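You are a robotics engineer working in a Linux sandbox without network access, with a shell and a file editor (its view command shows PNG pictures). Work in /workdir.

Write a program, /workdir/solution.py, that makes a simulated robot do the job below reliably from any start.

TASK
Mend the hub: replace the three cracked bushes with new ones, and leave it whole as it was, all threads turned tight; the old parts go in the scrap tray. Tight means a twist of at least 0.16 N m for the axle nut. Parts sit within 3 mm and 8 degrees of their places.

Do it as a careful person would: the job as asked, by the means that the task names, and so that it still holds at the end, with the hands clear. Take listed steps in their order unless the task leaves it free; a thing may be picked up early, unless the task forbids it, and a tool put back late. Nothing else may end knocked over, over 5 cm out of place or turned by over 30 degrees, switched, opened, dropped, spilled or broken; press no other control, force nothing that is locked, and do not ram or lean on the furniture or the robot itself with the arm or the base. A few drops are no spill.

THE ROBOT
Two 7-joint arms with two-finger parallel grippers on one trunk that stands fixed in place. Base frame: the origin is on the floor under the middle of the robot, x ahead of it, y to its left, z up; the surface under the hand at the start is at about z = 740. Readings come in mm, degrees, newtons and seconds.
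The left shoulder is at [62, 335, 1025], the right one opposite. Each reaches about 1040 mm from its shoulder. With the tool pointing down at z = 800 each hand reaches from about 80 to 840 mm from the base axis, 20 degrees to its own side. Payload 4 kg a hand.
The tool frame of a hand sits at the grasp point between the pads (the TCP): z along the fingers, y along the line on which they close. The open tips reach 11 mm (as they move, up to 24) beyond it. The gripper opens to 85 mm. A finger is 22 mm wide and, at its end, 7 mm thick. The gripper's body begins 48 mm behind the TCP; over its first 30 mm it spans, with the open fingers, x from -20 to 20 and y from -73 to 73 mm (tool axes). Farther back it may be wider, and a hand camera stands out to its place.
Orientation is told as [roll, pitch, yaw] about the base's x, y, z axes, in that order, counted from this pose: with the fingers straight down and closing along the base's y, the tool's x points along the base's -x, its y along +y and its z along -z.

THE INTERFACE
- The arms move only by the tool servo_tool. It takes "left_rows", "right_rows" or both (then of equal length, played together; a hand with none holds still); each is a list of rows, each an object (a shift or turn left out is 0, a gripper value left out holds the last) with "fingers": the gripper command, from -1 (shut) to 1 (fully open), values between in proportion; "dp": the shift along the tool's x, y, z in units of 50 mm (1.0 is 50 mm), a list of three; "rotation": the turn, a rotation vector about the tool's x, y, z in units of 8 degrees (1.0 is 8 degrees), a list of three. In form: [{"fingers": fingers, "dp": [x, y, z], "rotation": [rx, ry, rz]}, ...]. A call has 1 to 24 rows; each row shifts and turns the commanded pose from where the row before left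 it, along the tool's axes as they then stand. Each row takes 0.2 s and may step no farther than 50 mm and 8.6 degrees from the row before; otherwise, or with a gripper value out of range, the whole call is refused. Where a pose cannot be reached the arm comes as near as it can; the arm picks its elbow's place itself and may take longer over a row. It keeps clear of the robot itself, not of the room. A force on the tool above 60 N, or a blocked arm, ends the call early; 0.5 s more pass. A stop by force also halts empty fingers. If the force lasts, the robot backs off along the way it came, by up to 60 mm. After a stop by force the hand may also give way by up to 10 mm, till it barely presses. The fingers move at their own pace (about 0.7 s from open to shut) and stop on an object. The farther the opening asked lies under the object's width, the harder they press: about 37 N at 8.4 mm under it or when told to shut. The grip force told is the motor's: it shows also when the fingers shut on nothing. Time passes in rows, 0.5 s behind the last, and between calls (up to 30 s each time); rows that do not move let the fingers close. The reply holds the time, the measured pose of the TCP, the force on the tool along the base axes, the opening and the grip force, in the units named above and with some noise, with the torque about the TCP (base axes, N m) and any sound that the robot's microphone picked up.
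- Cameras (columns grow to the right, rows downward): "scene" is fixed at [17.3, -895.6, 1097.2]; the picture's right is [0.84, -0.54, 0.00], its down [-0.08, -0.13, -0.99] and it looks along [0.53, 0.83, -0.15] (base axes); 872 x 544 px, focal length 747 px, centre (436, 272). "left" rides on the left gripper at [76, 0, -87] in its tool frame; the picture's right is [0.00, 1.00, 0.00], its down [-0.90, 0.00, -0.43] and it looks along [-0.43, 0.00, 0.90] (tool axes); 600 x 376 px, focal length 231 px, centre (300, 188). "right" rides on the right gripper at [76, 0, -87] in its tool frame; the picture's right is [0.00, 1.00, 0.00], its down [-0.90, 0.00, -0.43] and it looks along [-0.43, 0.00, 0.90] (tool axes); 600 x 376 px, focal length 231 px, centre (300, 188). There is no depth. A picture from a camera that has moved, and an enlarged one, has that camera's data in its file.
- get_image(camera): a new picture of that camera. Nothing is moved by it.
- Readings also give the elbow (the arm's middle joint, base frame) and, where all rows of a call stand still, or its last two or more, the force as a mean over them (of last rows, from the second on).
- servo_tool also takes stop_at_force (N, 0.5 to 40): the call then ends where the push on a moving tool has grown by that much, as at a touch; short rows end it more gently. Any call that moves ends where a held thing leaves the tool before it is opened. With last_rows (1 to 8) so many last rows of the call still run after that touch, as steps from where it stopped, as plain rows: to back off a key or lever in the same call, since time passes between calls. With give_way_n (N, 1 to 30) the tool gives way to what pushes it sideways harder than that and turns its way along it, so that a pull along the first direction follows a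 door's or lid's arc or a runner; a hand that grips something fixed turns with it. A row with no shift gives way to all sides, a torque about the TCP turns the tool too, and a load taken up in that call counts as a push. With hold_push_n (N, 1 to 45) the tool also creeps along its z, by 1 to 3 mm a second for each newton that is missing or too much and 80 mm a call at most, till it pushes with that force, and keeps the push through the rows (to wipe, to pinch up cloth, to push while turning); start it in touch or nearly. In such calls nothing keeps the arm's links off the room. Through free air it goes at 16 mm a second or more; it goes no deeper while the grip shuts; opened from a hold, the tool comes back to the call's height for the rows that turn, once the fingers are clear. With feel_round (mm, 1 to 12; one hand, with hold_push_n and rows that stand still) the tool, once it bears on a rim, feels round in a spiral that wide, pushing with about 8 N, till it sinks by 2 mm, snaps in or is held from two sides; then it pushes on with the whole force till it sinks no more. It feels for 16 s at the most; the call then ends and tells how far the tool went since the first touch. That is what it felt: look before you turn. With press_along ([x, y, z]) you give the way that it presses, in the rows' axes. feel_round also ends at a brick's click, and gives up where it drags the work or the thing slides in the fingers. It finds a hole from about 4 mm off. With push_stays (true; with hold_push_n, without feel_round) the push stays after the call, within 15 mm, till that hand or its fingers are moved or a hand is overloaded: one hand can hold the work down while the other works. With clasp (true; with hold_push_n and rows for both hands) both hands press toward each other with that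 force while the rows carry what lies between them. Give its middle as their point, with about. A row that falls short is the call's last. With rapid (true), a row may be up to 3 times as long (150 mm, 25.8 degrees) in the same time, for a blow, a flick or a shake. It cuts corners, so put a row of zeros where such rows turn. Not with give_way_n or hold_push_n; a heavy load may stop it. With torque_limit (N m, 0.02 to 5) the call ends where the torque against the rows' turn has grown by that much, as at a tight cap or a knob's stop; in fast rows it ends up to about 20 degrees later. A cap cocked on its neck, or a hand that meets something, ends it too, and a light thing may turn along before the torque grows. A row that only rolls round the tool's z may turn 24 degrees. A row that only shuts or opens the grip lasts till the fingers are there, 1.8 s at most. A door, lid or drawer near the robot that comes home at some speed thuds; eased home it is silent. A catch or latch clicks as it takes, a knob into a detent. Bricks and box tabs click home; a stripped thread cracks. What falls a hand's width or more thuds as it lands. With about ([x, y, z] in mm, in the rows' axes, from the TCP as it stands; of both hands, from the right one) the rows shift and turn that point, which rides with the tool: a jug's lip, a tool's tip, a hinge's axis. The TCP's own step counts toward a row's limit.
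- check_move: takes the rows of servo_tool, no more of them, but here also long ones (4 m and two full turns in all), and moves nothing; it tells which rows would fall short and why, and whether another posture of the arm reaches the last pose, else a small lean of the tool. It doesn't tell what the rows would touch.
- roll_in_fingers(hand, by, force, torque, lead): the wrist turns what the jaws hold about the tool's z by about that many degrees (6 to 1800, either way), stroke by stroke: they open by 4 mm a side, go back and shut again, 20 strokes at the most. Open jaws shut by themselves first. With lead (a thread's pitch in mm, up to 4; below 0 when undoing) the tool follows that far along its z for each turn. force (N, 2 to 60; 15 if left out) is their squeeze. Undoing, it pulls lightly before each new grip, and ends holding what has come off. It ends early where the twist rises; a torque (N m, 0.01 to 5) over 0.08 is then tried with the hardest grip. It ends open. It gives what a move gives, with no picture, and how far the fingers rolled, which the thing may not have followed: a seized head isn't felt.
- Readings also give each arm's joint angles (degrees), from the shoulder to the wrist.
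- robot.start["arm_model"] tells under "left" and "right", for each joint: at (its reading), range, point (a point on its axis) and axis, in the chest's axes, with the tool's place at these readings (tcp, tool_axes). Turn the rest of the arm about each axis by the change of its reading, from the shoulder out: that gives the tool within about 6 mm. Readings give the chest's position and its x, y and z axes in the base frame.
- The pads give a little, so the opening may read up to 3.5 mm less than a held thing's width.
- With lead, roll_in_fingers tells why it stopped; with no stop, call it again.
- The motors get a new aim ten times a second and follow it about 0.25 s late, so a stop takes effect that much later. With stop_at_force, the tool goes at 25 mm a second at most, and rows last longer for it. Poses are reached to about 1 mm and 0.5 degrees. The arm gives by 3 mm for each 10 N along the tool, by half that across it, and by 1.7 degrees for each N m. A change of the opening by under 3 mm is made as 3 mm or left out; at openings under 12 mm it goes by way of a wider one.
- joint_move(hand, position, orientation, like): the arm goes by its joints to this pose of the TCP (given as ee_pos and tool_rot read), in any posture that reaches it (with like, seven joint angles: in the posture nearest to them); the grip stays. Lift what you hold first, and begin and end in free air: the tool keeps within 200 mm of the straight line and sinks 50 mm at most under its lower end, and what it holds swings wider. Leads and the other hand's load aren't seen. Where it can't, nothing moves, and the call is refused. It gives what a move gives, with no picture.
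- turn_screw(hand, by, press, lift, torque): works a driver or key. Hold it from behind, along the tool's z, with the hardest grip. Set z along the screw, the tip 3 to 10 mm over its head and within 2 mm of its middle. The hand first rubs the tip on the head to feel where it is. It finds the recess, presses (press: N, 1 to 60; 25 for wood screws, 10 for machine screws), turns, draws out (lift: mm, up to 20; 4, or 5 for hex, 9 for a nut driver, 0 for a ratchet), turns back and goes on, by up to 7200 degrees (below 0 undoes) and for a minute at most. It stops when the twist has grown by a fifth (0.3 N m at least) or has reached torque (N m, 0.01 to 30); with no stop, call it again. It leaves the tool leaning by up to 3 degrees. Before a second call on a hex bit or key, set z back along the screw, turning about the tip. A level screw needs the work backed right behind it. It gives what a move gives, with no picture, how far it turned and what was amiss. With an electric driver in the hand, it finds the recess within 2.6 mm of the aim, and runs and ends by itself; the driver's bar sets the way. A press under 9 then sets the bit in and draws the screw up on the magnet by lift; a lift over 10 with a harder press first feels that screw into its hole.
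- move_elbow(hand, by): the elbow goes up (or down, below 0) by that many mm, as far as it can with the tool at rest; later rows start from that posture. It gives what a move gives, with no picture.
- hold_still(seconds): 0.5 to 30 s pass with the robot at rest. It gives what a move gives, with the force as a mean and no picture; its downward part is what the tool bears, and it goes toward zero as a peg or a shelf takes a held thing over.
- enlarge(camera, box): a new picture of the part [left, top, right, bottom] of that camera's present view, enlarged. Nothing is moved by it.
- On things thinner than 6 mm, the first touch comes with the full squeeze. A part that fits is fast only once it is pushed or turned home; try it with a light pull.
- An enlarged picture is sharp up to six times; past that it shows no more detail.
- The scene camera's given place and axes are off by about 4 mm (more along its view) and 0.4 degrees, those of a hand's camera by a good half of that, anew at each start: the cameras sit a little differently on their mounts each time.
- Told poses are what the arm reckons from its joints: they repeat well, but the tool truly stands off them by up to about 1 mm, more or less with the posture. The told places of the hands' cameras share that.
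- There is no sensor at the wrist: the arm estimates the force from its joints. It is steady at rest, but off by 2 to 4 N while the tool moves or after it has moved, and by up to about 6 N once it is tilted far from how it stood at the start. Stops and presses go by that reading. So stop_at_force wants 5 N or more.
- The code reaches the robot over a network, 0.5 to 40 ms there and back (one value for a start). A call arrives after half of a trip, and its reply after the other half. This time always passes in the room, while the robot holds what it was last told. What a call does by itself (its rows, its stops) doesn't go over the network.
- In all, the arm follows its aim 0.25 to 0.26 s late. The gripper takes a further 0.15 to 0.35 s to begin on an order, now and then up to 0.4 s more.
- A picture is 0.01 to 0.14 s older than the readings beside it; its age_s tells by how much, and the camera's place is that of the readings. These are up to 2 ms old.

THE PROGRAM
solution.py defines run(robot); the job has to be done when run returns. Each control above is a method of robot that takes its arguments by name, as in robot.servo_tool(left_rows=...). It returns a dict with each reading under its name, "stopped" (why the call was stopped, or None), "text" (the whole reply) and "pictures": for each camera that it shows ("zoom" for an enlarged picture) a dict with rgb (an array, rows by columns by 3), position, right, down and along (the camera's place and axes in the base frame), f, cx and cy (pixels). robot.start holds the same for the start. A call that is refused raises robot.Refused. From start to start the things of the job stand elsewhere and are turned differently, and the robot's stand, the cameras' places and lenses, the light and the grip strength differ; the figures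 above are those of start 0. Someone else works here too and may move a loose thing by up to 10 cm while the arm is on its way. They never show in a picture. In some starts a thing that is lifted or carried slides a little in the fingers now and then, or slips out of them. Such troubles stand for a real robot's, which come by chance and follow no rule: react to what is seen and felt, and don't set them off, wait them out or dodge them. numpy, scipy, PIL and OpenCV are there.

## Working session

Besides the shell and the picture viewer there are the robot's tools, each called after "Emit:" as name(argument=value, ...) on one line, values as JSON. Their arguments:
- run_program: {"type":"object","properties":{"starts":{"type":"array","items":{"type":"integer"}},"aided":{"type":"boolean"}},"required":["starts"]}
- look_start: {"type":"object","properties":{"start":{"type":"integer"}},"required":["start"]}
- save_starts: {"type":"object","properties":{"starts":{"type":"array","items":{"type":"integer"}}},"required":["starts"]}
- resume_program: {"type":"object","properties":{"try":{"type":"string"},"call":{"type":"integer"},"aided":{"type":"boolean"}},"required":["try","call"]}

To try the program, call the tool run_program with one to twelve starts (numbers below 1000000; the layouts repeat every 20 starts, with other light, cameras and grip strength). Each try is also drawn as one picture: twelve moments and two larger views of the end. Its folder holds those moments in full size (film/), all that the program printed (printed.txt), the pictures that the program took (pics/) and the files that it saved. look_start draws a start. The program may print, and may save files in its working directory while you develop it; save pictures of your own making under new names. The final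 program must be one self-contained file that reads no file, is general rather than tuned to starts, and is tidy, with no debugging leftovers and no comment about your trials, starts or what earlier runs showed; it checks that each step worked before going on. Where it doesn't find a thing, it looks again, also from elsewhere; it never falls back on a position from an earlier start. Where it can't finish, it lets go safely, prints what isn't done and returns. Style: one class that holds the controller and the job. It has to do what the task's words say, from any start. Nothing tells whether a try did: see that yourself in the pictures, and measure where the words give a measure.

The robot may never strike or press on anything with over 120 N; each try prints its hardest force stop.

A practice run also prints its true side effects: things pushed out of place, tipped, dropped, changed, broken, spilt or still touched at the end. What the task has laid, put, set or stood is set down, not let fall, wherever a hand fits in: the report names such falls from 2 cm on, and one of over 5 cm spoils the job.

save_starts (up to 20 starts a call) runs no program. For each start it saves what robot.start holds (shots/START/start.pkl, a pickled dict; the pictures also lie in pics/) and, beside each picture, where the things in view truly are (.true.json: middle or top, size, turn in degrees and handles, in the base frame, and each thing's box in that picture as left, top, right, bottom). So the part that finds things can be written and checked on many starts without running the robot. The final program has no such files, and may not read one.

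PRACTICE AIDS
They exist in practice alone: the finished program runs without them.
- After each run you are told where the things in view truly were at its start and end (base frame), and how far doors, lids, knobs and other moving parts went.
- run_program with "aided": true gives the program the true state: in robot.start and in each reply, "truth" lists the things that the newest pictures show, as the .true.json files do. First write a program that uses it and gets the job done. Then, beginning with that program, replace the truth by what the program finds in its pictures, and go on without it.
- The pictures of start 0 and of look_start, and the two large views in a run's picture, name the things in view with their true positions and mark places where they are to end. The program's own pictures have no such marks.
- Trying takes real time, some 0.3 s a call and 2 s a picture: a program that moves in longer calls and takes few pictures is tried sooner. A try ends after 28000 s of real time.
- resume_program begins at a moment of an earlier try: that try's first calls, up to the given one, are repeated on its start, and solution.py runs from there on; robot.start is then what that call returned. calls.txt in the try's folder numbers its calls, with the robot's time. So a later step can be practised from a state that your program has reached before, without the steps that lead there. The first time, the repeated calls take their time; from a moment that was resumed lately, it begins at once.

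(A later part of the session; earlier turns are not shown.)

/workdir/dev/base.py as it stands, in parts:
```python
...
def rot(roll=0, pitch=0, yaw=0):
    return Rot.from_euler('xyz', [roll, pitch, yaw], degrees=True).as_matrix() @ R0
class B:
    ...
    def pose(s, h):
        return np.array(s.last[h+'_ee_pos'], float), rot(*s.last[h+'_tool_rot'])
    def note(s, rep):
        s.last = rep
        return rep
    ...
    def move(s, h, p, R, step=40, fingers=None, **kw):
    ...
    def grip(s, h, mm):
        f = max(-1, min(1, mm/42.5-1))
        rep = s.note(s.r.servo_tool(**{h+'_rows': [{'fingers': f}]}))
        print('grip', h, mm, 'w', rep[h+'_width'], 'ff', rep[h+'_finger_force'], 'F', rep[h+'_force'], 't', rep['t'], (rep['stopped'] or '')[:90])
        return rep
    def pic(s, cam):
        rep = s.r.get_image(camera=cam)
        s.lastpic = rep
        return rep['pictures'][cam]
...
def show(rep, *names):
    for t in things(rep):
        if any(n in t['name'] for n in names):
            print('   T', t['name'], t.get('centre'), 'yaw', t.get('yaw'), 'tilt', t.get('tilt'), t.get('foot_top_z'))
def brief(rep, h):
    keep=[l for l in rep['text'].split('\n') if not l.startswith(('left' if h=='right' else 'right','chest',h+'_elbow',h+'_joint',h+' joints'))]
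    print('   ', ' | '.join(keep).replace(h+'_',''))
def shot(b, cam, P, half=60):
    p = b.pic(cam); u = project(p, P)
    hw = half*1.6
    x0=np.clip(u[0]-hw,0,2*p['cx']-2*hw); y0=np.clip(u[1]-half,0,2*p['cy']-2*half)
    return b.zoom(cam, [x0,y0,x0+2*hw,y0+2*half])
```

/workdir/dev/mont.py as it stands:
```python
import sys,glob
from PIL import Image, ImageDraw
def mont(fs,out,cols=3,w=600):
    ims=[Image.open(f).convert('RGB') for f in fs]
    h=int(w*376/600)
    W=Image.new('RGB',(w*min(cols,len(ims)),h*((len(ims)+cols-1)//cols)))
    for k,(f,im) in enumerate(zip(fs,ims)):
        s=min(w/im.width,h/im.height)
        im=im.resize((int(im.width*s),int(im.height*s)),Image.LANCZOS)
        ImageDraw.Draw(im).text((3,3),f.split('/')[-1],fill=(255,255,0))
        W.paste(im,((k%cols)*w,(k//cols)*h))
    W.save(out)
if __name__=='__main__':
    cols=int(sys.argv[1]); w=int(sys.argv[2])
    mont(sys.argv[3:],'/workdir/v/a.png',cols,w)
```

```bash
cd /workdir; cat >> dev/base.py <<'EOF'
def ext(w): return float(np.interp(w,[0,17,28,44,60,85],[24,24.2,23.6,22,19,11]))
def put(b,h,xy,z,R,opening,cam=True):
    b.move(h,[xy[0],xy[1],b.cmd[h][0][2]],R)
    b.move(h,[xy[0],xy[1],z+8],R)
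    rep=b.move(h,[xy[0],xy[1],z-4],R,step=1.5,stop_at_force=5)
    b.grip(h,opening)
    b.move(h,[xy[0],xy[1],z+50],R)
def take(b,h,xy,ztip,w,R,high=960):
    b.move(h,[*b.cmd[h][0][:2],high],b.cmd[h][1])
    b.move(h,[xy[0],xy[1],high],R,fingers=(w+14)/42.5-1)
    b.move(h,[xy[0],xy[1],ztip+ext(w)+15],R)
    b.move(h,[xy[0],xy[1],ztip+ext(w)],R,step=5,stop_at_force=8)
    b.grip(h,0)
    b.note(b.r.hold_still(seconds=0.5))
EOF
cat > solution.py <<'EOF'
import sys; sys.path.insert(0,'/workdir/dev')
from base import *
def run(robot):
    robot.start = robot.hold_still(seconds=0.5)
    b = B(robot); h='right'
    H = np.array([453., -195, 0]); R=rot()
    put(b,h,H+[-130,-90,0],752+28,R,34)
    shot(b,h,H+[-130,-90,760],40); show(b.lastpic,'nut')
    take(b,h,H,882,30,R)
    shot(b,h,H+[0,0,886],40)
    b.move(h,H+[0,0,945],R,step=8)
    shot(b,h,H+[0,0,915],45); show(b.lastpic,'washer')
    b.move(h,H+[-140,0,945],R)
    b.move(h,H+[-140,0,830],R)
    shot(b,h,H+[-140,0,760],45)
    put(b,h,H+[-130,-150,0],752+24,R,44)
    shot(b,h,H+[-130,-150,756],40); show(b.lastpic,'washer')
    take(b,h,H,872,22,R)
    b.move(h,H+[0,0,945],R,step=8)
    shot(b,h,H+[0,0,915],45); show(b.lastpic,'collar')
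    put(b,h,H+[-130,-210,0],752+28,R,36)
    shot(b,h,H+[-130,-210,760],40); show(b.lastpic,'collar')
    take(b,h,H,853,44,R)
    shot(b,'scene',H+[0,0,860],55)
    for z in (880,885,890,900,920,980):
        b.move(h,H+[0,0,z],R,step=5 if z<950 else 10)
    shot(b,'scene',H+[0,0,900],70);show(b.lastpic,'carrier','bush')
    b.pic(h)
    brief(b.note(robot.hold_still(seconds=1)),h)
    put(b,h,H+[10,-185,0],752+55,R,60)
    shot(b,'scene',H+[10,-185,790],70);show(b.lastpic,'carrier')
    b.move(h,H+[10,-185,950],R,fingers=1)
    b.move(h,H+[0,0,950],R)
    shot(b,h,H+[0,0,830],70);show(b.lastpic,'bush')
    b.move(h,H+[30,0,950],rot(0,25.5,0))
    shot(b,h,H+[0,0,830],75)
    shot(b,'scene',H+[0,0,850],50)
EOF
```

```text
(no output)
```

Emit:
resume_program(try="004_start0", call=64, aided=true)

```text
start 0: the program ran to its end; ended at 333 s after 80 calls; force stops 0; side effects: none; picture: runs/005_start0/film.png
truly, at the start (base frame, mm): damper bush middle [487.0, 70.0, 765.0], turned -179.0 degrees; damper bush middle [460.0, -26.0, 765.0], turned -30.0 degrees; damper bush middle [559.0, -257.0, 765.0], turned -97.0 degrees; damper bush middle [424.0, -224.0, 825.0], turned -90.0 degrees; sprocket carrier middle [453.0, -195.0, 844.0], turned -90.0 degrees; axle collar middle [453.0, -195.0, 876.0], turned -90.0 degrees; thick washer middle [453.0, -195.0, 886.0], turned -90.0 degrees; axle nut middle [453.0, -195.0, 894.0], turned -90.0 degrees; cracked bush middle [482.0, -224.0, 825.0], turned -90.0 degrees; scrap top [378.0, -7.0, 756.0], turned -89.0 degrees; scrap tray middle [378.0, -7.0, 767.0], turned -89.0 degrees; rear hub middle [453.0, -195.0, 828.0], turned -90.0 degrees; rear hub board middle [428.0, -195.0, 750.0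], turned -90.0 degrees
truly, at the end (base frame, mm): damper bush middle [487.0, 70.0, 765.0], turned -179.0 degrees; damper bush middle [460.0, -26.0, 765.0], turned -30.0 degrees; damper bush middle [559.0, -257.0, 765.0], turned -97.0 degrees; damper bush middle [424.0, -224.0, 825.0], turned -90.0 degrees; sprocket carrier middle [465.0, -380.0, 776.0], turned -90.0 degrees; axle collar middle [322.0, -404.0, 760.0], turned -86.0 degrees; thick washer middle [324.0, -345.0, 754.0], turned -94.0 degrees; axle nut middle [323.0, -285.0, 758.0], turned -90.0 degrees; cracked bush middle [482.0, -224.0, 825.0], turned -90.0 degrees; cracked bush middle [482.0, -166.0, 825.0], turned -90.0 degrees; cracked bush middle [424.0, -166.0, 825.0], turned -90.0 degrees; scrap top [378.0, -7.0, 756.0], turned -89.0 degrees; rear hub middle [453.0, -195.0, 828.0], turned -90.0 degrees; rear hub board middle [428.0, -195.0, 750.0], turned -90.0 degrees; scrap tray middle [378.0, -7.0, 767.0], turned -89.0 degrees; rear hub leaflet middle [750.0, -211.0, 873.0], turned -81.0 degrees
-0.1] [ 0.  -0.1  0.4] F [-2.1, -0.9, -6.9] w 44.1 t 314.7 
move right [ 453. -195.  920.] err [-1.1 -0.5  0.6] [ 0.  -0.1  0.4] F [-1.9, 0.0, -6.6] w 44.1 t 316.0 
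move right [ 453. -195.  980.] err [-0.9 -0.5  0.1] [ 0.  -0.1  0.4] F [-0.4, 1.1, -5.3] w 44.1 t 317.7 
   T damper bush [487.0, 70.0, 765.0] yaw -179.0 tilt 0 [752.0, 778.0]
   T damper bush [460.0, -26.0, 765.0] yaw -30.0 tilt 0 [752.0, 778.0]
   T damper bush [559.0, -257.0, 765.0] yaw -97.0 tilt 0 [752.0, 778.0]
   T damper bush [424.0, -224.0, 825.0] yaw -90.0 tilt 0 [812.0, 838.0]
   T sprocket carrier [453.0, -195.0, 949.0] yaw -90.0 tilt 0 [925.0, 973.0]
   T cracked bush [482.0, -224.0, 825.0] yaw -90.0 tilt 0 [812.0, 838.0]
   T cracked bush [482.0, -166.0, 825.0] yaw -90.0 tilt 0 [812.0, 838.0]
   T cracked bush [424.0, -166.0, 825.0] yaw -90.0 tilt 0 [812.0, 838.0]
    t: 319.3 | ee_pos: [451.9, -195.2, 980.2] | tool_rot: [0.0, -0.1, 0.4] | force: [-0.7, 1.4, -5.8] | mean force: [-0.68, 1.42, -5.74] | ft_torque: [-0.26, 0.05, -0.07] | width: 44.1 | finger_force: 37.3
move right [ 463. -380.  980.] err [0.2 0.2 0.5] [0.1 0.  0.4] F [-0.7, 0.1, -4.5] w 44.1 t 321.6 
move right [ 463. -380.  815.] err [-0.1 -0.4  0.7] [ 0.  -0.1  0.4] F [-1.3, 2.1, -5.6] w 44.1 t 323.8 
move right [ 463. -380.  803.] err [ 0.3 -0.7  4.2] [ 0.  -0.1  0.4] F [-0.8, 1.1, -4.4] w 44.1 t 326.0 stopped in row 8 (right hand): the force on the tool changed by as much as was asked; the 
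grip right 60 w 60.8 ff 0.0 F [-0.8, 0.9, 1.6] t 327.3 
move right [ 463. -380.  857.] err [0.  0.8 0.4] [ 0.  -0.2  0.1] F [0.0, 0.4, 1.2] w 60.8 t 328.4 
   T sprocket carrier [465.0, -380.0, 776.0] yaw -90.0 tilt 0 [752.0, 800.0]
move right [ 463. -380.  950.] err [0.  0.9 0.5] [-0.  -0.2 -0.4] F [-1.3, -0.6, 2.1] w 85.0 t 329.7 
move right [ 453. -195.  950.] err [0.8 1.  0.3] [-0.3 -0.2 -0.4] F [-1.5, -0.8, 1.8] w 85.0 t 331.2 
   T damper bush [487.0, 70.0, 765.0] yaw -179.0 tilt 0 [752.0, 778.0]
   T damper bush [460.0, -26.0, 765.0] yaw -30.0 tilt 0 [752.0, 778.0]
   T damper bush [559.0, -257.0, 765.0] yaw -97.0 tilt 0 [752.0, 778.0]
   T damper bush [424.0, -224.0, 825.0] yaw -90.0 tilt 0 [812.0, 838.0]
   T cracked bush [482.0, -224.0, 825.0] yaw -90.0 tilt 0 [812.0, 838.0]
   T cracked bush [482.0, -166.0, 825.0] yaw -90.0 tilt 0 [812.0, 838.0]
   T cracked bush [424.0, -166.0, 825.0] yaw -90.0 tilt 0 [812.0, 838.0]
move right [ 483. -195.  950.] err [0.1 0.8 0.2] [ 0.1  0.1 -0.1] F [-1.9, 0.9, 0.6] w 85.0 t 332.6
```

```bash
cd /workdir; head -72 runs/005_start0/printed.txt | sed 's/move right//; s/stopped in row.*/STOP/' | cut -c1-130 | head -62; python3 dev/mont.py 3 600 runs/005_start0/pics/*zoom.png
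```

```text
 [ 323.  -285.   957.1] err [ 1.  -0.6  0. ] [-0.1  0.1  0. ] F [-0.2, -1.3, 0.9] w 18.7 t 259.9 
 [ 323. -285.  788.] err [ 0.9  0.  -0.4] [-0.2  0.2  0.2] F [-0.9, -0.5, 1.5] w 18.7 t 261.4 
 [ 323. -285.  776.] err [ 1.2 -0.2  4.7] [-0.2  0.2  0.1] F [-1.7, -0.2, 1.5] w 18.7 t 263.2 STOP
grip right 34 w 33.9 ff 0.1 F [-1.6, -0.2, 1.3] t 264.4 
 [ 323. -285.  830.] err [-0.4 -0.1 -0.2] [ 0.3 -0.2  0.2] F [0.1, 0.7, 0.6] w 33.9 t 265.3 
   T axle nut [323.0, -285.0, 758.0] yaw -90.0 tilt 0 [752.0, 764.0]
 [ 323. -285.  960.] err [-1.5 -0.6  0. ] [ 0.4 -0.2  0.2] F [-1.8, -0.4, 1.7] w 33.9 t 266.6 
 [ 453. -195.  960.] err [-0.6 -0.1  0. ] [0.2 0.2 0.2] F [-2.1, -0.8, 1.7] w 44.1 t 267.9 
 [ 453.  -195.   920.4] err [-0.4 -0.2  0.4] [ 0.3 -0.1  0.2] F [-1.1, -0.4, 1.8] w 44.1 t 268.6 
 [ 453.  -195.   905.4] err [-0.5 -0.4  0.6] [ 0.3 -0.1  0.2] F [-0.8, -0.2, 1.7] w 44.1 t 269.8 
grip right 0 w 30.0 ff 36.8 F [-0.9, -0.2, 1.8] t 271.4 
 [ 453. -195.  945.] err [-0.9 -0.4  0.4] [ 0.3 -0.1  0.2] F [-1.4, -0.5, 1.2] w 30.0 t 273.9 
   T thick washer [453.0, -195.0, 926.0] yaw -90.0 tilt 1 [923.0, 928.0]
 [ 313. -195.  945.] err [-0.8  0.  -0.4] [ 0.3 -0.1  0.2] F [-1.0, -0.7, 0.8] w 30.0 t 276.1 
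 [ 313. -195.  830.] err [-0.6  0.5  0.5] [ 0.3 -0.2  0.2] F [-1.8, -0.1, 1.1] w 30.0 t 277.2 
 [ 323. -345.  830.] err [-0.3  0.5  0.2] [ 0.4 -0.2  0.2] F [-0.2, 0.8, 1.9] w 30.0 t 278.5 
 [ 323. -345.  784.] err [-0.1 -0.2 -0.2] [ 0.3 -0.1  0.2] F [-2.7, -0.9, 1.7] w 30.0 t 280.2 
 [ 323. -345.  772.] err [ 0.  -0.3  3.8] [ 0.3 -0.1  0.2] F [-1.7, -0.7, 2.5] w 30.0 t 282.3 STOP
grip right 44 w 43.7 ff 0.1 F [-2.0, -0.9, 2.1] t 283.4 
 [ 323. -345.  826.] err [ 0.4  0.6 -0.1] [-0.2  0.  -0.3] F [-1.7, 0.2, 0.4] w 43.7 t 284.5 
   T thick washer [324.0, -345.0, 754.0] yaw -94.0 tilt 0 [752.0, 756.0]
 [ 323. -345.  960.] err [-0.8  0.6 -0.7] [-0.1  0.  -0.3] F [-1.8, 0.6, 0.5] w 43.7 t 285.8 
 [ 453. -195.  960.] err [ 0.5  0.5 -0.3] [-0.1  0.1 -0.3] F [-1.8, -1.0, 1.7] w 35.5 t 287.5 
 [ 453.  -195.   910.9] err [-0.1  0.3 -0.9] [-0.1  0.  -0.2] F [0.0, -0.7, 2.5] w 35.5 t 288.4 
 [ 453.  -195.   895.9] err [ 0.2  0.4 -0.6] [-0.1  0.  -0.3] F [-1.1, -1.2, 2.0] w 35.5 t 289.5 
grip right 0 w 21.8 ff 36.6 F [-1.3, -2.9, 2.4] t 291.6 
 [ 453. -195.  945.] err [-0.7  0.8 -0.6] [ 0.   0.  -0.3] F [-0.9, 0.0, 0.6] w 21.8 t 294.5 
   T axle collar [452.0, -194.0, 925.0] yaw -90.0 tilt 0 [917.0, 933.0]
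 [ 323. -405.  945.] err [-1.   0.7  0.1] [ 0.   0.1 -0.2] F [0.1, 0.3, 0.5] w 21.8 t 296.5 
 [ 323. -405.  788.] err [-0.6  1.5 -0.1] [ 0.   0.  -0.2] F [-0.7, -1.5, 2.1] w 21.8 t 297.8 
 [ 323. -405.  776.] err [-0.6  1.2  3.2] [-0.1  0.1 -0.3] F [-1.3, -0.9, 3.5] w 21.8 t 300.0 STOP
grip right 36 w 35.9 ff 0.0 F [-1.1, -0.9, 3.0] t 301.1 
 [ 323. -405.  830.] err [0.2 0.  0.4] [-0.1 -0.1  0.3] F [-0.8, 1.7, 0.7] w 35.9 t 302.1 
   T axle collar [322.0, -404.0, 760.0] yaw -86.0 tilt 0 [752.0, 768.0]
 [ 323. -405.  960.] err [-0.5  0.1  0.4] [ 0.  -0.1  0.4] F [-1.1, 1.2, 1.2] w 35.9 t 303.5 
 [ 453. -195.  960.] err [-0.5 -1.   0.5] [-0.1 -0.2  0.4] F [-1.9, -1.0, 0.4] w 58.1 t 306.2 
 [ 453. -195.  890.] err [-1.1 -0.8  0. ] [-0.1 -0.1  0.3] F [-0.6, -0.1, 2.4] w 58.1 t 307.1 
 [ 453. -195.  875.] err [-1.3 -0.8  0.4] [-0.1 -0.2  0.4] F [-1.6, -0.2, 1.9] w 58.1 t 308.2 
grip right 0 w 44.1 ff 37.4 F [-3.5, 1.4, 1.4] t 309.8 
 [ 453. -195.  880.] err [-1.2 -0.8 -2.2] [0.  0.  0.4] F [-2.0, 1.0, -6.0] w 44.1 t 311.6 
 [ 453. -195.  885.] err [-0.9 -0.9  0.2] [ 0.  -0.1  0.4] F [-1.7, 0.0, -5.3] w 44.1 t 312.3 
 [ 453. -195.  890.] err [-0.8 -0.8  0.1] [ 0.  -0.1  0.4] F [-1.2, 0.0, -6.3] w 44.1 t 313.8 
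 [ 453. -195.  900.] err [-1.  -0.3 -0.1] [ 0.  -0.1  0.4] F [-2.1, -0.9, -6.9] w 44.1 t 314.7 
 [ 453. -195.  920.] err [-1.1 -0.5  0.6] [ 0.  -0.1  0.4] F [-1.9, 0.0, -6.6] w 44.1 t 316.0 
 [ 453. -195.  980.] err [-0.9 -0.5  0.1] [ 0.  -0.1  0.4] F [-0.4, 1.1, -5.3] w 44.1 t 317.7 
   T damper bush [487.0, 70.0, 765.0] yaw -179.0 tilt 0 [752.0, 778.0]
   T damper bush [460.0, -26.0, 765.0] yaw -30.0 tilt 0 [752.0, 778.0]
   T damper bush [559.0, -257.0, 765.0] yaw -97.0 tilt 0 [752.0, 778.0]
   T damper bush [424.0, -224.0, 825.0] yaw -90.0 tilt 0 [812.0, 838.0]
   T sprocket carrier [453.0, -195.0, 949.0] yaw -90.0 tilt 0 [925.0, 973.0]
   T cracked bush [482.0, -224.0, 825.0] yaw -90.0 tilt 0 [812.0, 838.0]
   T cracked bush [482.0, -166.0, 825.0] yaw -90.0 tilt 0 [812.0, 838.0]
   T cracked bush [424.0, -166.0, 825.0] yaw -90.0 tilt 0 [812.0, 838.0]
    t: 319.3 | ee_pos: [451.9, -195.2, 980.2] | tool_rot: [0.0, -0.1, 0.4] | force: [-0.7, 1.4, -5.8] | mean force: [-0.68, 1.42, 
 [ 463. -380.  980.] err [0.2 0.2 0.5] [0.1 0.  0.4] F [-0.7, 0.1, -4.5] w 44.1 t 321.6 
 [ 463. -380.  815.] err [-0.1 -0.4  0.7] [ 0.  -0.1  0.4] F [-1.3, 2.1, -5.6] w 44.1 t 323.8 
 [ 463. -380.  803.] err [ 0.3 -0.7  4.2] [ 0.  -0.1  0.4] F [-0.8, 1.1, -4.4] w 44.1 t 326.0 STOP
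grip right 60 w 60.8 ff 0.0 F [-0.8, 0.9, 1.6] t 327.3 
 [ 463. -380.  857.] err [0.  0.8 0.4] [ 0.  -0.2  0.1] F [0.0, 0.4, 1.2] w 60.8 t 328.4 
   T sprocket carrier [465.0, -380.0, 776.0] yaw -90.0 tilt 0 [752.0, 800.0]
 [ 463. -380.  950.] err [0.  0.9 0.5] [-0.  -0.2 -0.4] F [-1.3, -0.6, 2.1] w 85.0 t 329.7 
 [ 453. -195.  950.] err [0.8 1.  0.3] [-0.3 -0.2 -0.4] F [-1.5, -0.8, 1.8] w 85.0 t 331.2 
```

View /workdir/v/a.png

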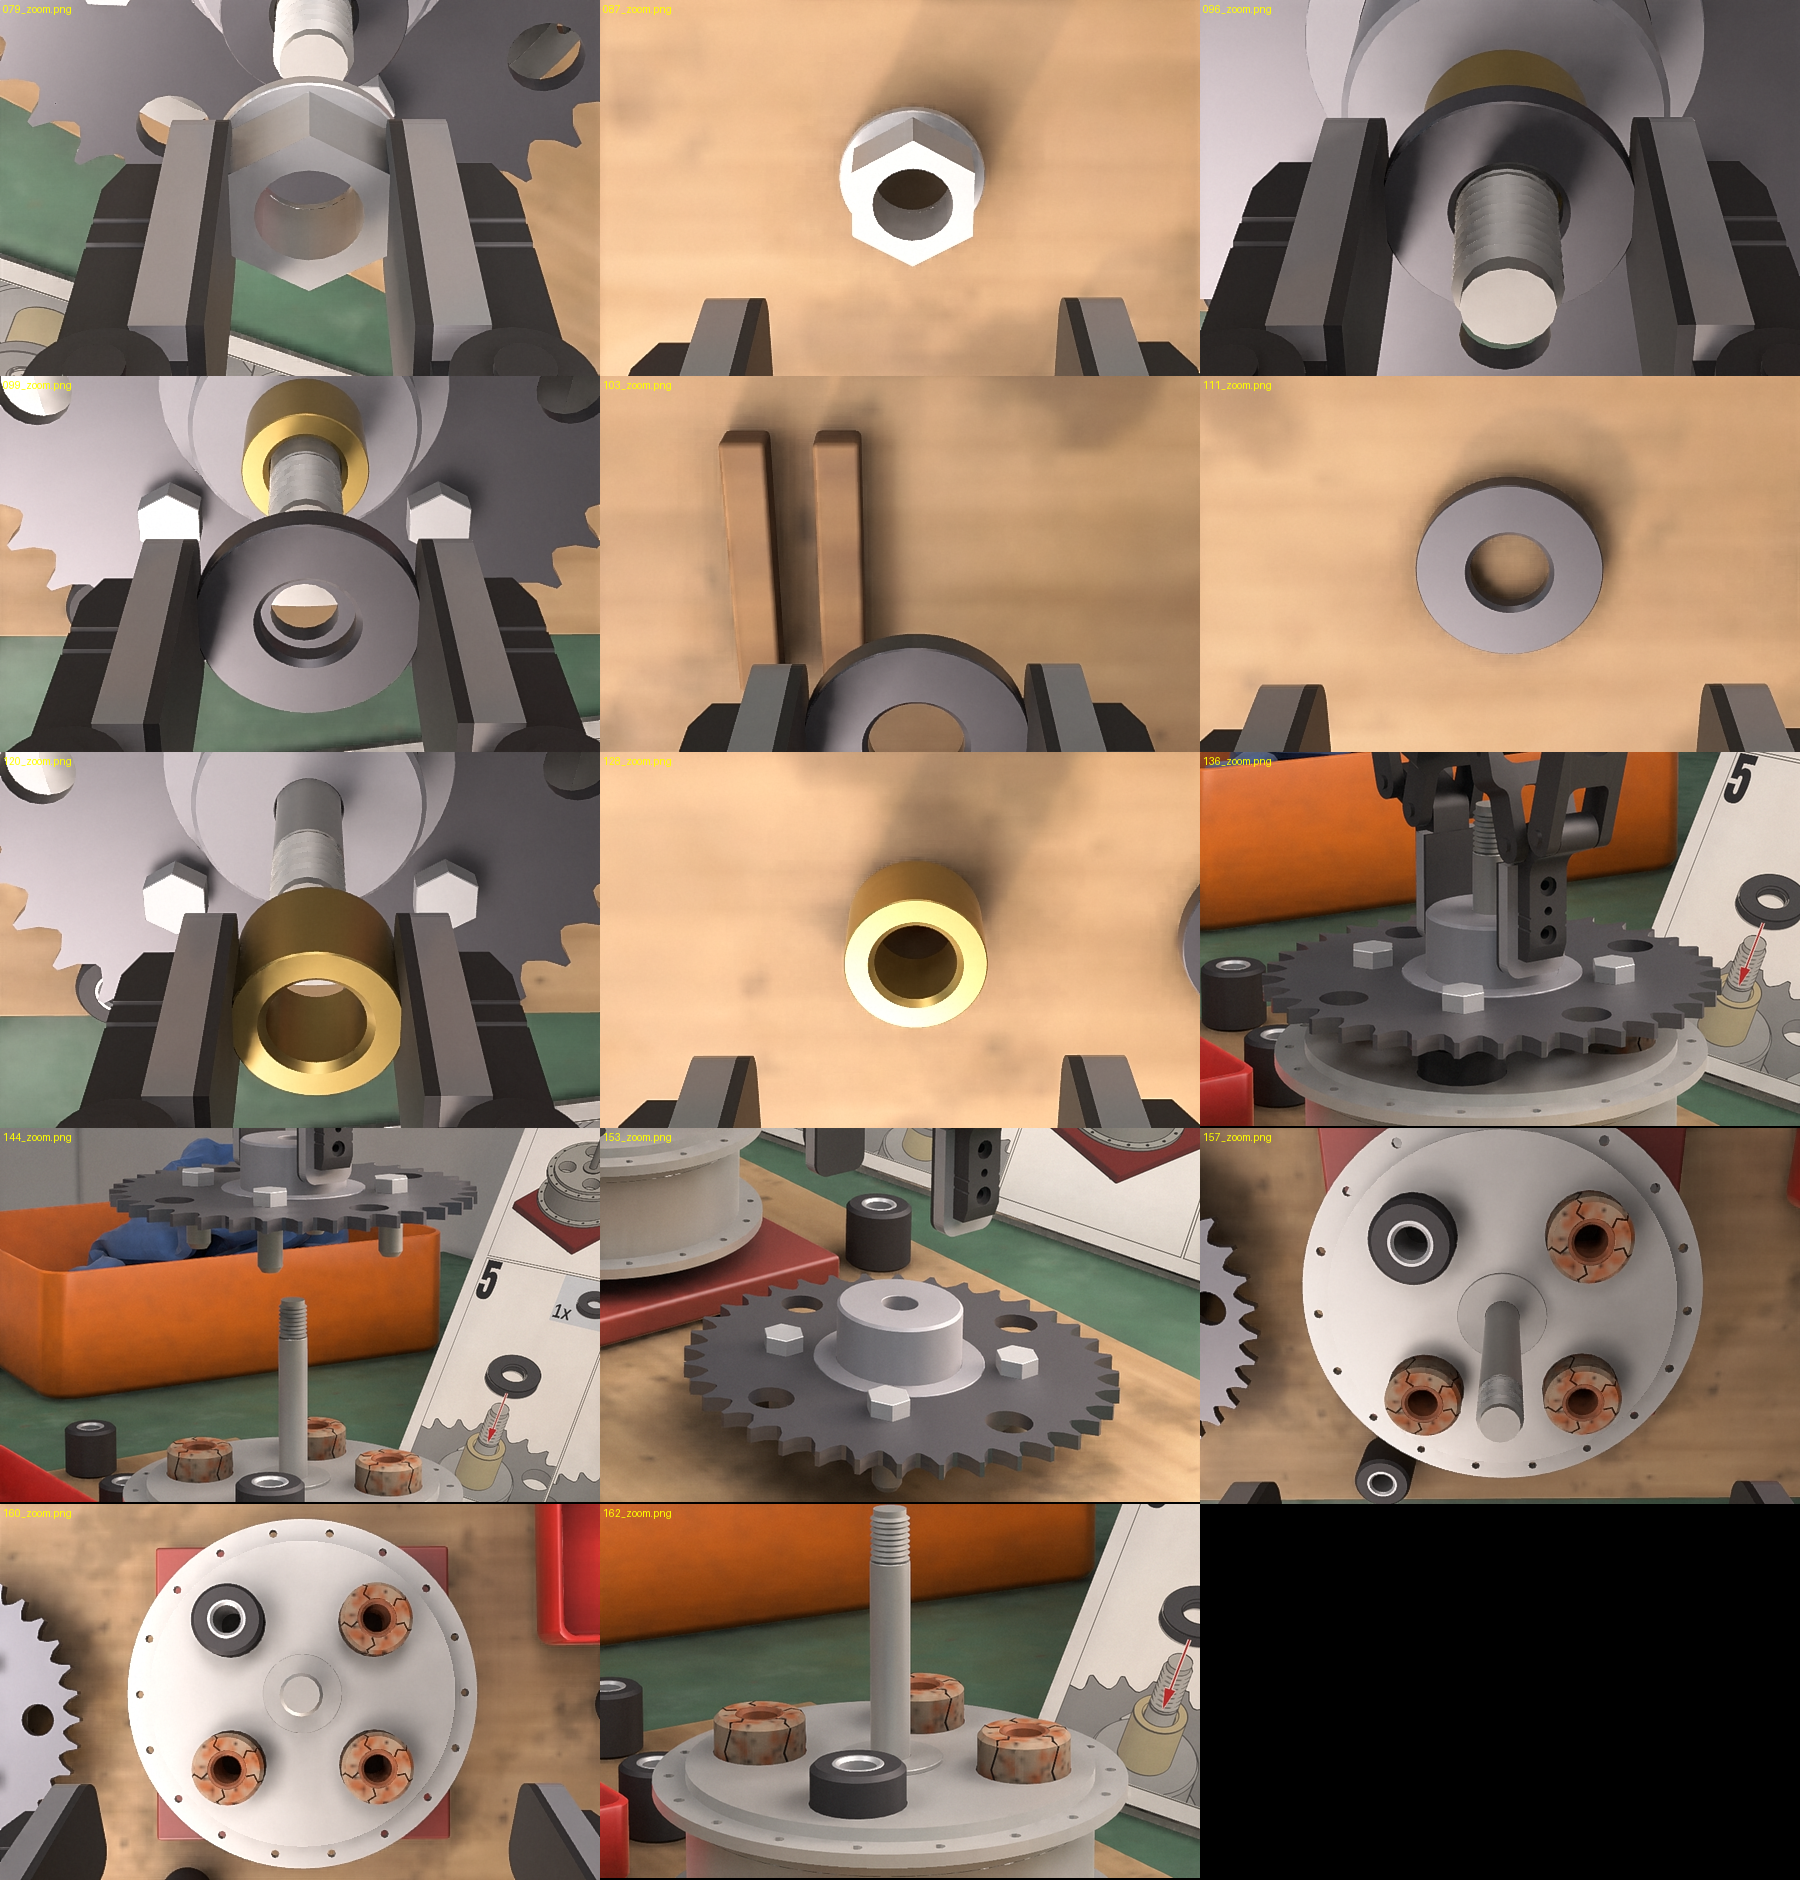

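```bash
cd /workdir; cat >> dev/base.py <<'EOF'
def settle(b,h,p,R,tol=0.25,n=4):
    p=np.array(p,float)
    for k in range(n):
        q,Q=b.pose(h)
        e=p-q; rv=Rot.from_matrix(R@Q.T).as_rotvec(degrees=True)
        if np.abs(e[:2]).max()<tol and np.abs(rv).max()<0.35: break
        c,C=b.cmd[h]
        b.move(h,c+e,Rot.from_rotvec(rv,degrees=True).as_matrix()@C)
        print('      settle left',np.round(b.pose(h)[0]-p,1))
def dz(b,h,d,**kw):
    c,C=b.cmd[h]
    return b.move(h,c+[0,0,d],C,**kw)
EOF
cat > solution.py <<'EOF'
import sys; sys.path.insert(0,'/workdir/dev')
from base import *
def run(robot):
    robot.start = robot.hold_still(seconds=0.5)
    b = B(robot); h='right'
    H = np.array([453., -195, 0]); R=rot()
    T=np.array([378.,-7,0])
    olds=[((-29,29),-45),((29,29),45),((29,-29),-45)]
    for k,(d,yaw) in enumerate(olds):
        R=rot(0,0,yaw); P=H+[*d,0]
        take(b,h,P,827.5,28,R)
        if k==0: shot(b,'scene',H+[0,0,870],55)
        for i in range(5): dz(b,h,4,step=2)
        b.move(h,P+[0,0,960],R)
        shot(b,h,b.pose(h)[0]+[0,0,-20],45); show(b.lastpic,'cracked')
        put(b,h,T+[0,(k-1)*36,0],756+15.5+23.6,rot(0,0,-90),40)
    shot(b,h,T+[0,0,770],90); show(b.lastpic,'cracked')
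    b.move(h,[*b.cmd[h][0][:2],960],b.cmd[h][1])
    b.move(h,H+[30,0,950],rot(0,25.5,0),fingers=1)
    shot(b,h,H+[0,0,830],75)
    b.move(h,H+[-29,29,930],rot(0,0,-45),fingers=1)
    shot(b,h,H+[-29,29,826],30)
EOF
```

```text
(no output)
```

Emit:
resume_program(try="005_start0", call=144, aided=true)

```text
start 0: the program ran to its end; ended at 412 s after 69 calls; force stops 0; side effects: none; picture: runs/006_start0/film.png
truly, at the start (base frame, mm): damper bush middle [487.0, 70.0, 765.0], turned -179.0 degrees; damper bush middle [460.0, -26.0, 765.0], turned -30.0 degrees; damper bush middle [559.0, -257.0, 765.0], turned -97.0 degrees; damper bush middle [424.0, -224.0, 825.0], turned -90.0 degrees; sprocket carrier middle [453.0, -195.0, 844.0], turned -90.0 degrees; axle collar middle [453.0, -195.0, 876.0], turned -90.0 degrees; thick washer middle [453.0, -195.0, 886.0], turned -90.0 degrees; axle nut middle [453.0, -195.0, 894.0], turned -90.0 degrees; cracked bush middle [482.0, -224.0, 825.0], turned -90.0 degrees; scrap top [378.0, -7.0, 756.0], turned -89.0 degrees; scrap tray middle [378.0, -7.0, 767.0], turned -89.0 degrees; rear hub middle [453.0, -195.0, 828.0], turned -90.0 degrees; rear hub board middle [428.0, -195.0, 750.0], turned -90.0 degrees
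truly, at the end (base frame, mm): damper bush middle [487.0, 70.0, 765.0], turned -179.0 degrees; damper bush middle [460.0, -26.0, 765.0], turned -30.0 degrees; damper bush middle [559.0, -257.0, 765.0], turned -97.0 degrees; damper bush middle [424.0, -224.0, 825.0], turned -90.0 degrees; sprocket carrier middle [464.0, -380.0, 776.0], turned -90.0 degrees; axle collar middle [323.0, -405.0, 760.0], turned -90.0 degrees; thick washer middle [324.0, -345.0, 754.0], turned -90.0 degrees; axle nut middle [323.0, -285.0, 758.0], turned -90.0 degrees; cracked bush middle [482.0, -224.0, 825.0], turned -90.0 degrees; cracked bush middle [482.0, -166.0, 825.0], turned -90.0 degrees; cracked bush middle [380.0, -43.0, 769.0], turned -136.0 degrees; scrap top [378.0, -7.0, 756.0], turned -89.0 degrees; rear hub middle [453.0, -195.0, 828.0], turned -90.0 degrees; scrap tray middle [378.0, -7.0, 767.0], turned -89.0 degrees; rear hub board middle [428.0, -195.0, 750.0], turned -90.0 degrees; rear hub leaflet middle [750.0, -211.0, 873.0], turned -81.0 degrees
1 
move right [378.   -7.  845.1] err [ 16.  -21.5 149.3] [ 0.9 -0.5 15.4] F [-0.9, -0.4, 1.0] w 40.2 t 382.2 
move right [378.  -7. 960.] err [ 16.3 -28.1 129.6] [-1.2  0.5 15.2] F [2.6, -1.6, -20.7] w 40.2 t 383.3 
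move right [ 482. -224.  960.] err [ 69.   10.9 136.2] [ 1.  -0.4 15.4] F [0.0, -0.1, 2.4] w 42.9 t 386.0 
move right [ 482.  -224.   866.1] err [ 70.2  13.1 135.9] [ 1.  -0.4 15.3] F [-1.6, 0.7, 0.5] w 42.9 t 387.8 
move right [ 482.  -224.   851.1] err [ 69.9  12.6 136.9] [ 0.9 -0.4 15.4] F [-1.5, -0.5, 1.4] w 42.9 t 388.9 
grip right 0 w 0.0 ff 29.4 F [-1.3, -0.3, 1.2] t 390.8 
move right [ 482.  -224.   855.1] err [ 69.8  12.4 136.7] [ 0.9 -0.4 15.3] F [-1.6, -0.1, 0.3] w 0.0 t 392.7 
move right [ 482.  -224.   859.1] err [ 70.   12.5 136.6] [ 1.  -0.4 15.3] F [-1.0, 0.7, 0.1] w 0.0 t 393.6 
move right [ 482.  -224.   863.1] err [ 70.   12.7 136.3] [ 1.  -0.4 15.4] F [-0.9, -0.1, 0.0] w 0.0 t 394.5 
move right [ 482.  -224.   867.1] err [ 69.8  12.4 136.6] [ 1.  -0.4 15.3] F [-0.8, 0.1, 0.7] w 0.0 t 395.4 
move right [ 482.  -224.   871.1] err [ 70.2  12.3 136.7] [ 1.  -0.4 15.3] F [-1.1, -0.3, 1.3] w 0.0 t 396.3 
move right [ 482. -224.  960.] err [ 69.5  10.7 135.6] [ 1.2 -0.6 15.4] F [-0.7, -1.3, 0.9] w 0.0 t 398.2 
   T cracked bush [482.0, -224.0, 825.0] yaw -90.0 tilt 0 [812.0, 838.0]
   T cracked bush [482.0, -166.0, 825.0] yaw -90.0 tilt 0 [812.0, 838.0]
   T cracked bush [380.0, -43.0, 769.0] yaw -136.0 tilt 0 [756.0, 782.0]
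move right [378.  29. 960.] err [ 36.7 -65.9 137.4] [ 2.1 -0.4 22.8] F [1.3, -6.3, 1.2] w 0.0 t 400.2 
move right [378.   29.  803.1] err [ 37.2 -60.7 140.1] [ 1.4 -0.6 23.3] F [-1.1, 0.3, 1.8] w 0.0 t 402.2 
move right [378.   29.  791.1] err [ 37.1 -60.  139.8] [ 1.4 -0.6 23.3] F [-1.0, 0.0, 2.5] w 0.0 t 404.4 
grip right 40 w 40.2 ff 0.1 F [-0.9, -0.2, 2.5] t 405.7 
move right [378.   29.  845.1] err [ 37.  -61.5 140. ] [ 1.4 -0.6 22.8] F [-1.6, -1.4, 1.7] w 40.2 t 406.7 
   T cracked bush [482.0, -224.0, 825.0] yaw -90.0 tilt 0 [812.0, 838.0]
   T cracked bush [482.0, -166.0, 825.0] yaw -90.0 tilt 0 [812.0, 838.0]
   T cracked bush [380.0, -43.0, 769.0] yaw -136.0 tilt 0 [756.0, 782.0]
move right [378.  29. 960.] err [ 37.  -66.  138.5] [ 1.8 -0.5 22.7] F [1.3, -5.3, -3.5] w 40.2 t 407.9 
move right [ 483. -195.  950.] err [ 34.1  66.9 142.4] [ -5.  -10.5 -16. ] F [-2.5, 0.1, 2.2] w 85.0 t 410.0 
move right [ 424. -166.  930.] err [ 48.9  78.7 129.7] [ -5.2 -10.6 -15.9] F [-1.0, -0.7, 1.0] w 85.0 t 411.9
```

```bash
cd /workdir; cat runs/006_start0/printed.txt | sed 's/move right//; s/stopped in row.*/STOP/' | cut -c1-130 | head -48; python3 dev/mont.py 3 600 runs/006_start0/pics/*zoom.png; tail -1 runs/006_start0/calls.txt
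```

```text
 [ 482.7 -194.5  960. ] err [0.7 0.3 0.1] [0. 0. 0.] F [-1.1, 0.5, 0.5] w 85.0 t 335.0 
 [ 424. -166.  960.] err [1.  0.4 0.8] [ 0.  -0.1  0.1] F [-1.6, -0.2, 1.2] w 42.5 t 337.9 
 [ 424.  -166.   866.1] err [0.6 0.7 0.3] [ 0.1 -0.1  0.1] F [-0.5, 0.7, 2.6] w 42.5 t 339.1 
 [ 424.  -166.   851.1] err [0.7 0.6 0. ] [ 0.  -0.1  0.1] F [-0.3, 0.2, 3.6] w 42.5 t 340.2 
grip right 0 w 28.1 ff 36.8 F [-1.1, -1.7, 3.2] t 341.9 
 [ 424.  -166.   855.1] err [ 0.5 -0.1 -0.2] [-0.1 -0.   0.1] F [-0.6, -2.0, 0.4] w 28.1 t 343.9 
 [ 424.  -166.   859.1] err [ 0.3 -0.1  0.1] [-0.1 -0.   0.2] F [-0.4, -2.8, -0.2] w 28.1 t 344.8 
 [ 424.  -166.   863.1] err [ 0.3  0.1 -0.6] [-0.2  0.1  0.2] F [-0.5, -2.9, -1.7] w 28.1 t 345.7 
 [ 424.  -166.   867.1] err [0.8 0.7 0. ] [ 0.1 -0.1  0.1] F [1.1, 0.7, 0.5] w 28.1 t 346.7 
 [ 424.  -166.   871.1] err [0.3 0.4 1.1] [ 0.  -0.1  0.1] F [1.2, 0.4, 0.3] w 28.1 t 347.6 
 [ 424. -166.  960.] err [0.4 0.8 0. ] [ 0.1 -0.1  0.1] F [-1.7, -0.7, 0.7] w 28.1 t 348.8 
   T cracked bush [482.0, -224.0, 825.0] yaw -90.0 tilt 0 [812.0, 838.0]
   T cracked bush [482.0, -166.0, 825.0] yaw -90.0 tilt 0 [812.0, 838.0]
   T cracked bush [425.0, -165.0, 933.0] yaw -90.0 tilt 0 [920.0, 946.0]
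 [378. -43. 960.] err [0.5 0.4 0.8] [-0.1 -0.1 -0.1] F [0.3, 1.2, 1.3] w 28.1 t 350.7 
 [378.  -43.  803.1] err [ 0.7 -0.2 39.9] [0.4 0.  0.1] F [-0.2, 1.6, 1.9] w 28.1 t 352.0 
 [378.  -43.  791.1] err [ 2.2 -0.7 40.8] [0.4 0.1 0. ] F [-1.8, 0.3, 1.5] w 28.1 t 354.3 
grip right 40 w 40.6 ff 0.1 F [-1.5, 0.1, 1.8] t 355.8 
 [378.  -43.  845.1] err [ 1.1 -0.4 40.2] [ 0.4  0.  -0. ] F [-0.8, -0.5, 1.5] w 40.6 t 356.8 
 [378. -43. 960.] err [ 1.3 -1.3 40.2] [0.4 0.1 0. ] F [0.2, 0.4, 0.5] w 40.6 t 358.1 
 [ 482. -166.  960.] err [ 1.1 -1.7 39.3] [0.5 0.2 0. ] F [-1.1, -0.9, 2.4] w 40.6 t 362.0 
 [ 482.  -166.   866.1] err [ 1.6 -0.7 38.8] [ 0.4  0.2 -0.2] F [-3.3, -0.2, 2.8] w 40.6 t 363.1 
 [ 482.  -166.   851.1] err [ 1.3 -0.8 39.3] [ 0.4  0.1 -0.1] F [-2.8, -0.4, 1.3] w 40.6 t 364.2 
grip right 0 w 0.0 ff 25.3 F [-2.8, -0.4, 1.3] t 365.5 
 [ 482.  -166.   855.1] err [ 1.3 -0.5 39.1] [ 0.4  0.1 -0.1] F [-2.3, -0.6, -0.2] w 0.0 t 367.5 
 [ 482.  -166.   859.1] err [ 1.3 -0.5 39.9] [ 0.4  0.1 -0.1] F [-2.3, -1.0, 0.6] w 0.0 t 368.5 
 [ 482.  -166.   863.1] err [ 1.2 -0.6 39. ] [ 0.4  0.1 -0.1] F [-1.4, -1.0, 1.0] w 0.0 t 369.4 
 [ 482.  -166.   867.1] err [ 1.1 -0.8 39.9] [ 0.4  0.1 -0.1] F [-1.7, -0.6, 1.4] w 0.0 t 370.4 
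 [ 482.  -166.   871.1] err [ 1.1 -0.8 39.5] [ 0.4  0.1 -0.1] F [-1.7, -0.4, 1.2] w 0.0 t 371.3 
 [ 482. -166.  960.] err [ 0.8 -1.1 39.6] [ 0.4  0.1 -0.1] F [-1.0, -0.2, 1.1] w 0.0 t 372.5 
   T cracked bush [482.0, -224.0, 825.0] yaw -90.0 tilt 0 [812.0, 838.0]
   T cracked bush [482.0, -166.0, 825.0] yaw -90.0 tilt 0 [812.0, 838.0]
   T cracked bush [380.0, -43.0, 769.0] yaw -136.0 tilt 0 [756.0, 782.0]
 [378.  -7. 960.] err [ 15.4 -19.9  40.5] [ 0.6 -0.2 15.7] F [-1.1, -1.3, 1.7] w 0.0 t 376.5 
 [378.   -7.  803.1] err [ 16.6 -21.2 148.8] [ 0.9 -0.5 15.4] F [-0.7, -0.7, 1.9] w 0.0 t 377.5 
 [378.   -7.  791.1] err [ 16.2 -20.2 149.5] [ 0.9 -0.5 15.4] F [-1.4, 0.0, 2.3] w 0.0 t 379.6 
grip right 40 w 40.2 ff 0.0 F [-1.3, -0.1, 2.4] t 381.1 
 [378.   -7.  845.1] err [ 16.  -21.5 149.3] [ 0.9 -0.5 15.4] F [-0.9, -0.4, 1.0] w 40.2 t 382.2 
 [378.  -7. 960.] err [ 16.3 -28.1 129.6] [-1.2  0.5 15.2] F [2.6, -1.6, -20.7] w 40.2 t 383.3 
 [ 482. -224.  960.] err [ 69.   10.9 136.2] [ 1.  -0.4 15.4] F [0.0, -0.1, 2.4] w 42.9 t 386.0 
 [ 482.  -224.   866.1] err [ 70.2  13.1 135.9] [ 1.  -0.4 15.3] F [-1.6, 0.7, 0.5] w 42.9 t 387.8 
 [ 482.  -224.   851.1] err [ 69.9  12.6 136.9] [ 0.9 -0.4 15.4] F [-1.5, -0.5, 1.4] w 42.9 t 388.9 
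grip right 0 w 0.0 ff 29.4 F [-1.3, -0.3, 1.2] t 390.8 
 [ 482.  -224.   855.1] err [ 69.8  12.4 136.7] [ 0.9 -0.4 15.3] F [-1.6, -0.1, 0.3] w 0.0 t 392.7 
 [ 482.  -224.   859.1] err [ 70.   12.5 136.6] [ 1.  -0.4 15.3] F [-1.0, 0.7, 0.1] w 0.0 t 393.6 
 [ 482.  -224.   863.1] err [ 70.   12.7 136.3] [ 1.  -0.4 15.4] F [-0.9, -0.1, 0.0] w 0.0 t 394.5 
 [ 482.  -224.   867.1] err [ 69.8  12.4 136.6] [ 1.  -0.4 15.3] F [-0.8, 0.1, 0.7] w 0.0 t 395.4 
 [ 482.  -224.   871.1] err [ 70.2  12.3 136.7] [ 1.  -0.4 15.3] F [-1.1, -0.3, 1.3] w 0.0 t 396.3 
213 412.0 s enlarge
```

View /workdir/v/a.png

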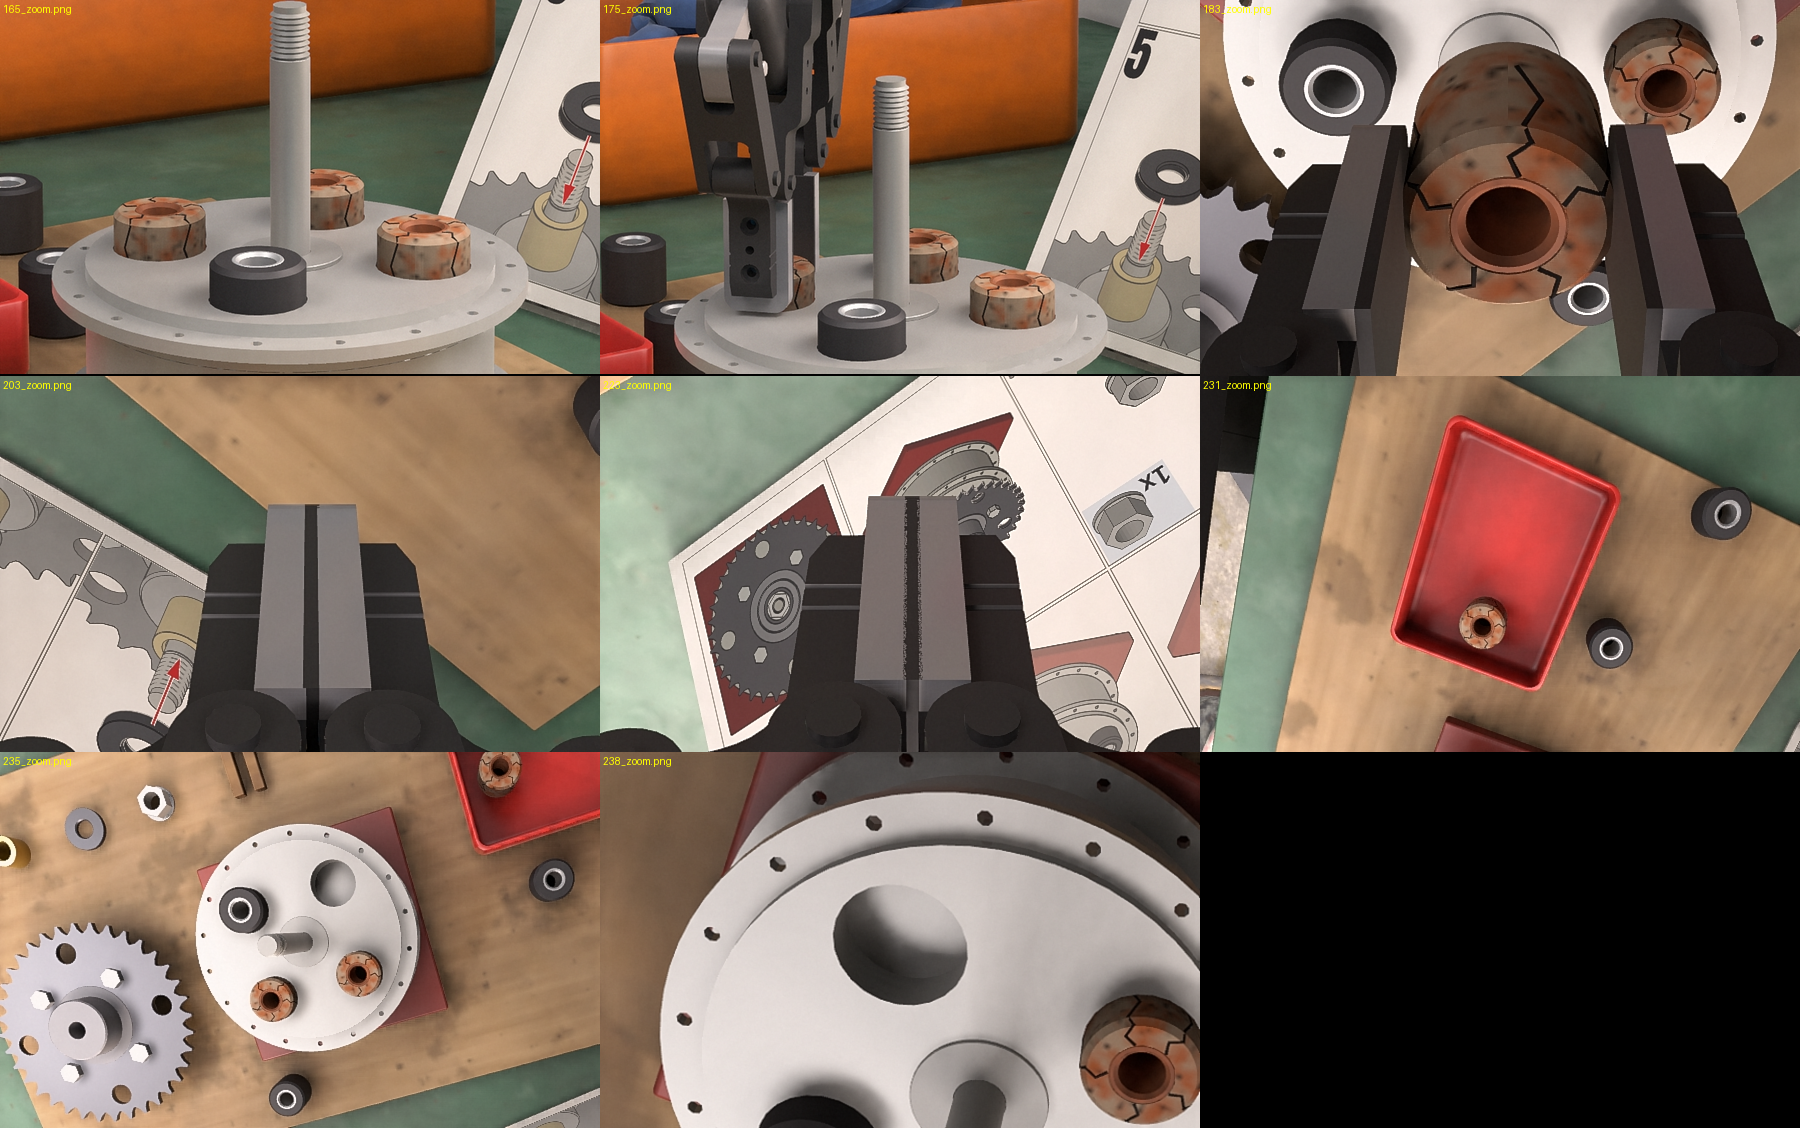

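```bash
cd /workdir; grep -n -E " 3(48|50|52)\.[0-9] s" runs/006_start0/calls.txt; cat > solution.py <<'EOF'
import sys; sys.path.insert(0,'/workdir/dev')
from base import *
def run(robot):
    print(robot.start['text'])
    b = B(robot); h='right'
    T=np.array([378.,-43,0]); R=rot(0,0,-90)
    rows=b.rows(h,T+[0,0,803],R)
    print(robot.check_move(right_rows=rows))
    rep=b.move(h,T+[0,0,803],R)
    print(rep['text'])
    rep=b.note(robot.hold_still(seconds=1))
    print(rep['text'])
EOF
```

```text
159:159 348.8 s servo_tool
160:160 348.8 s get_image
161:161 348.8 s enlarge
162:162 350.7 s servo_tool
163:163 352.0 s servo_tool
```

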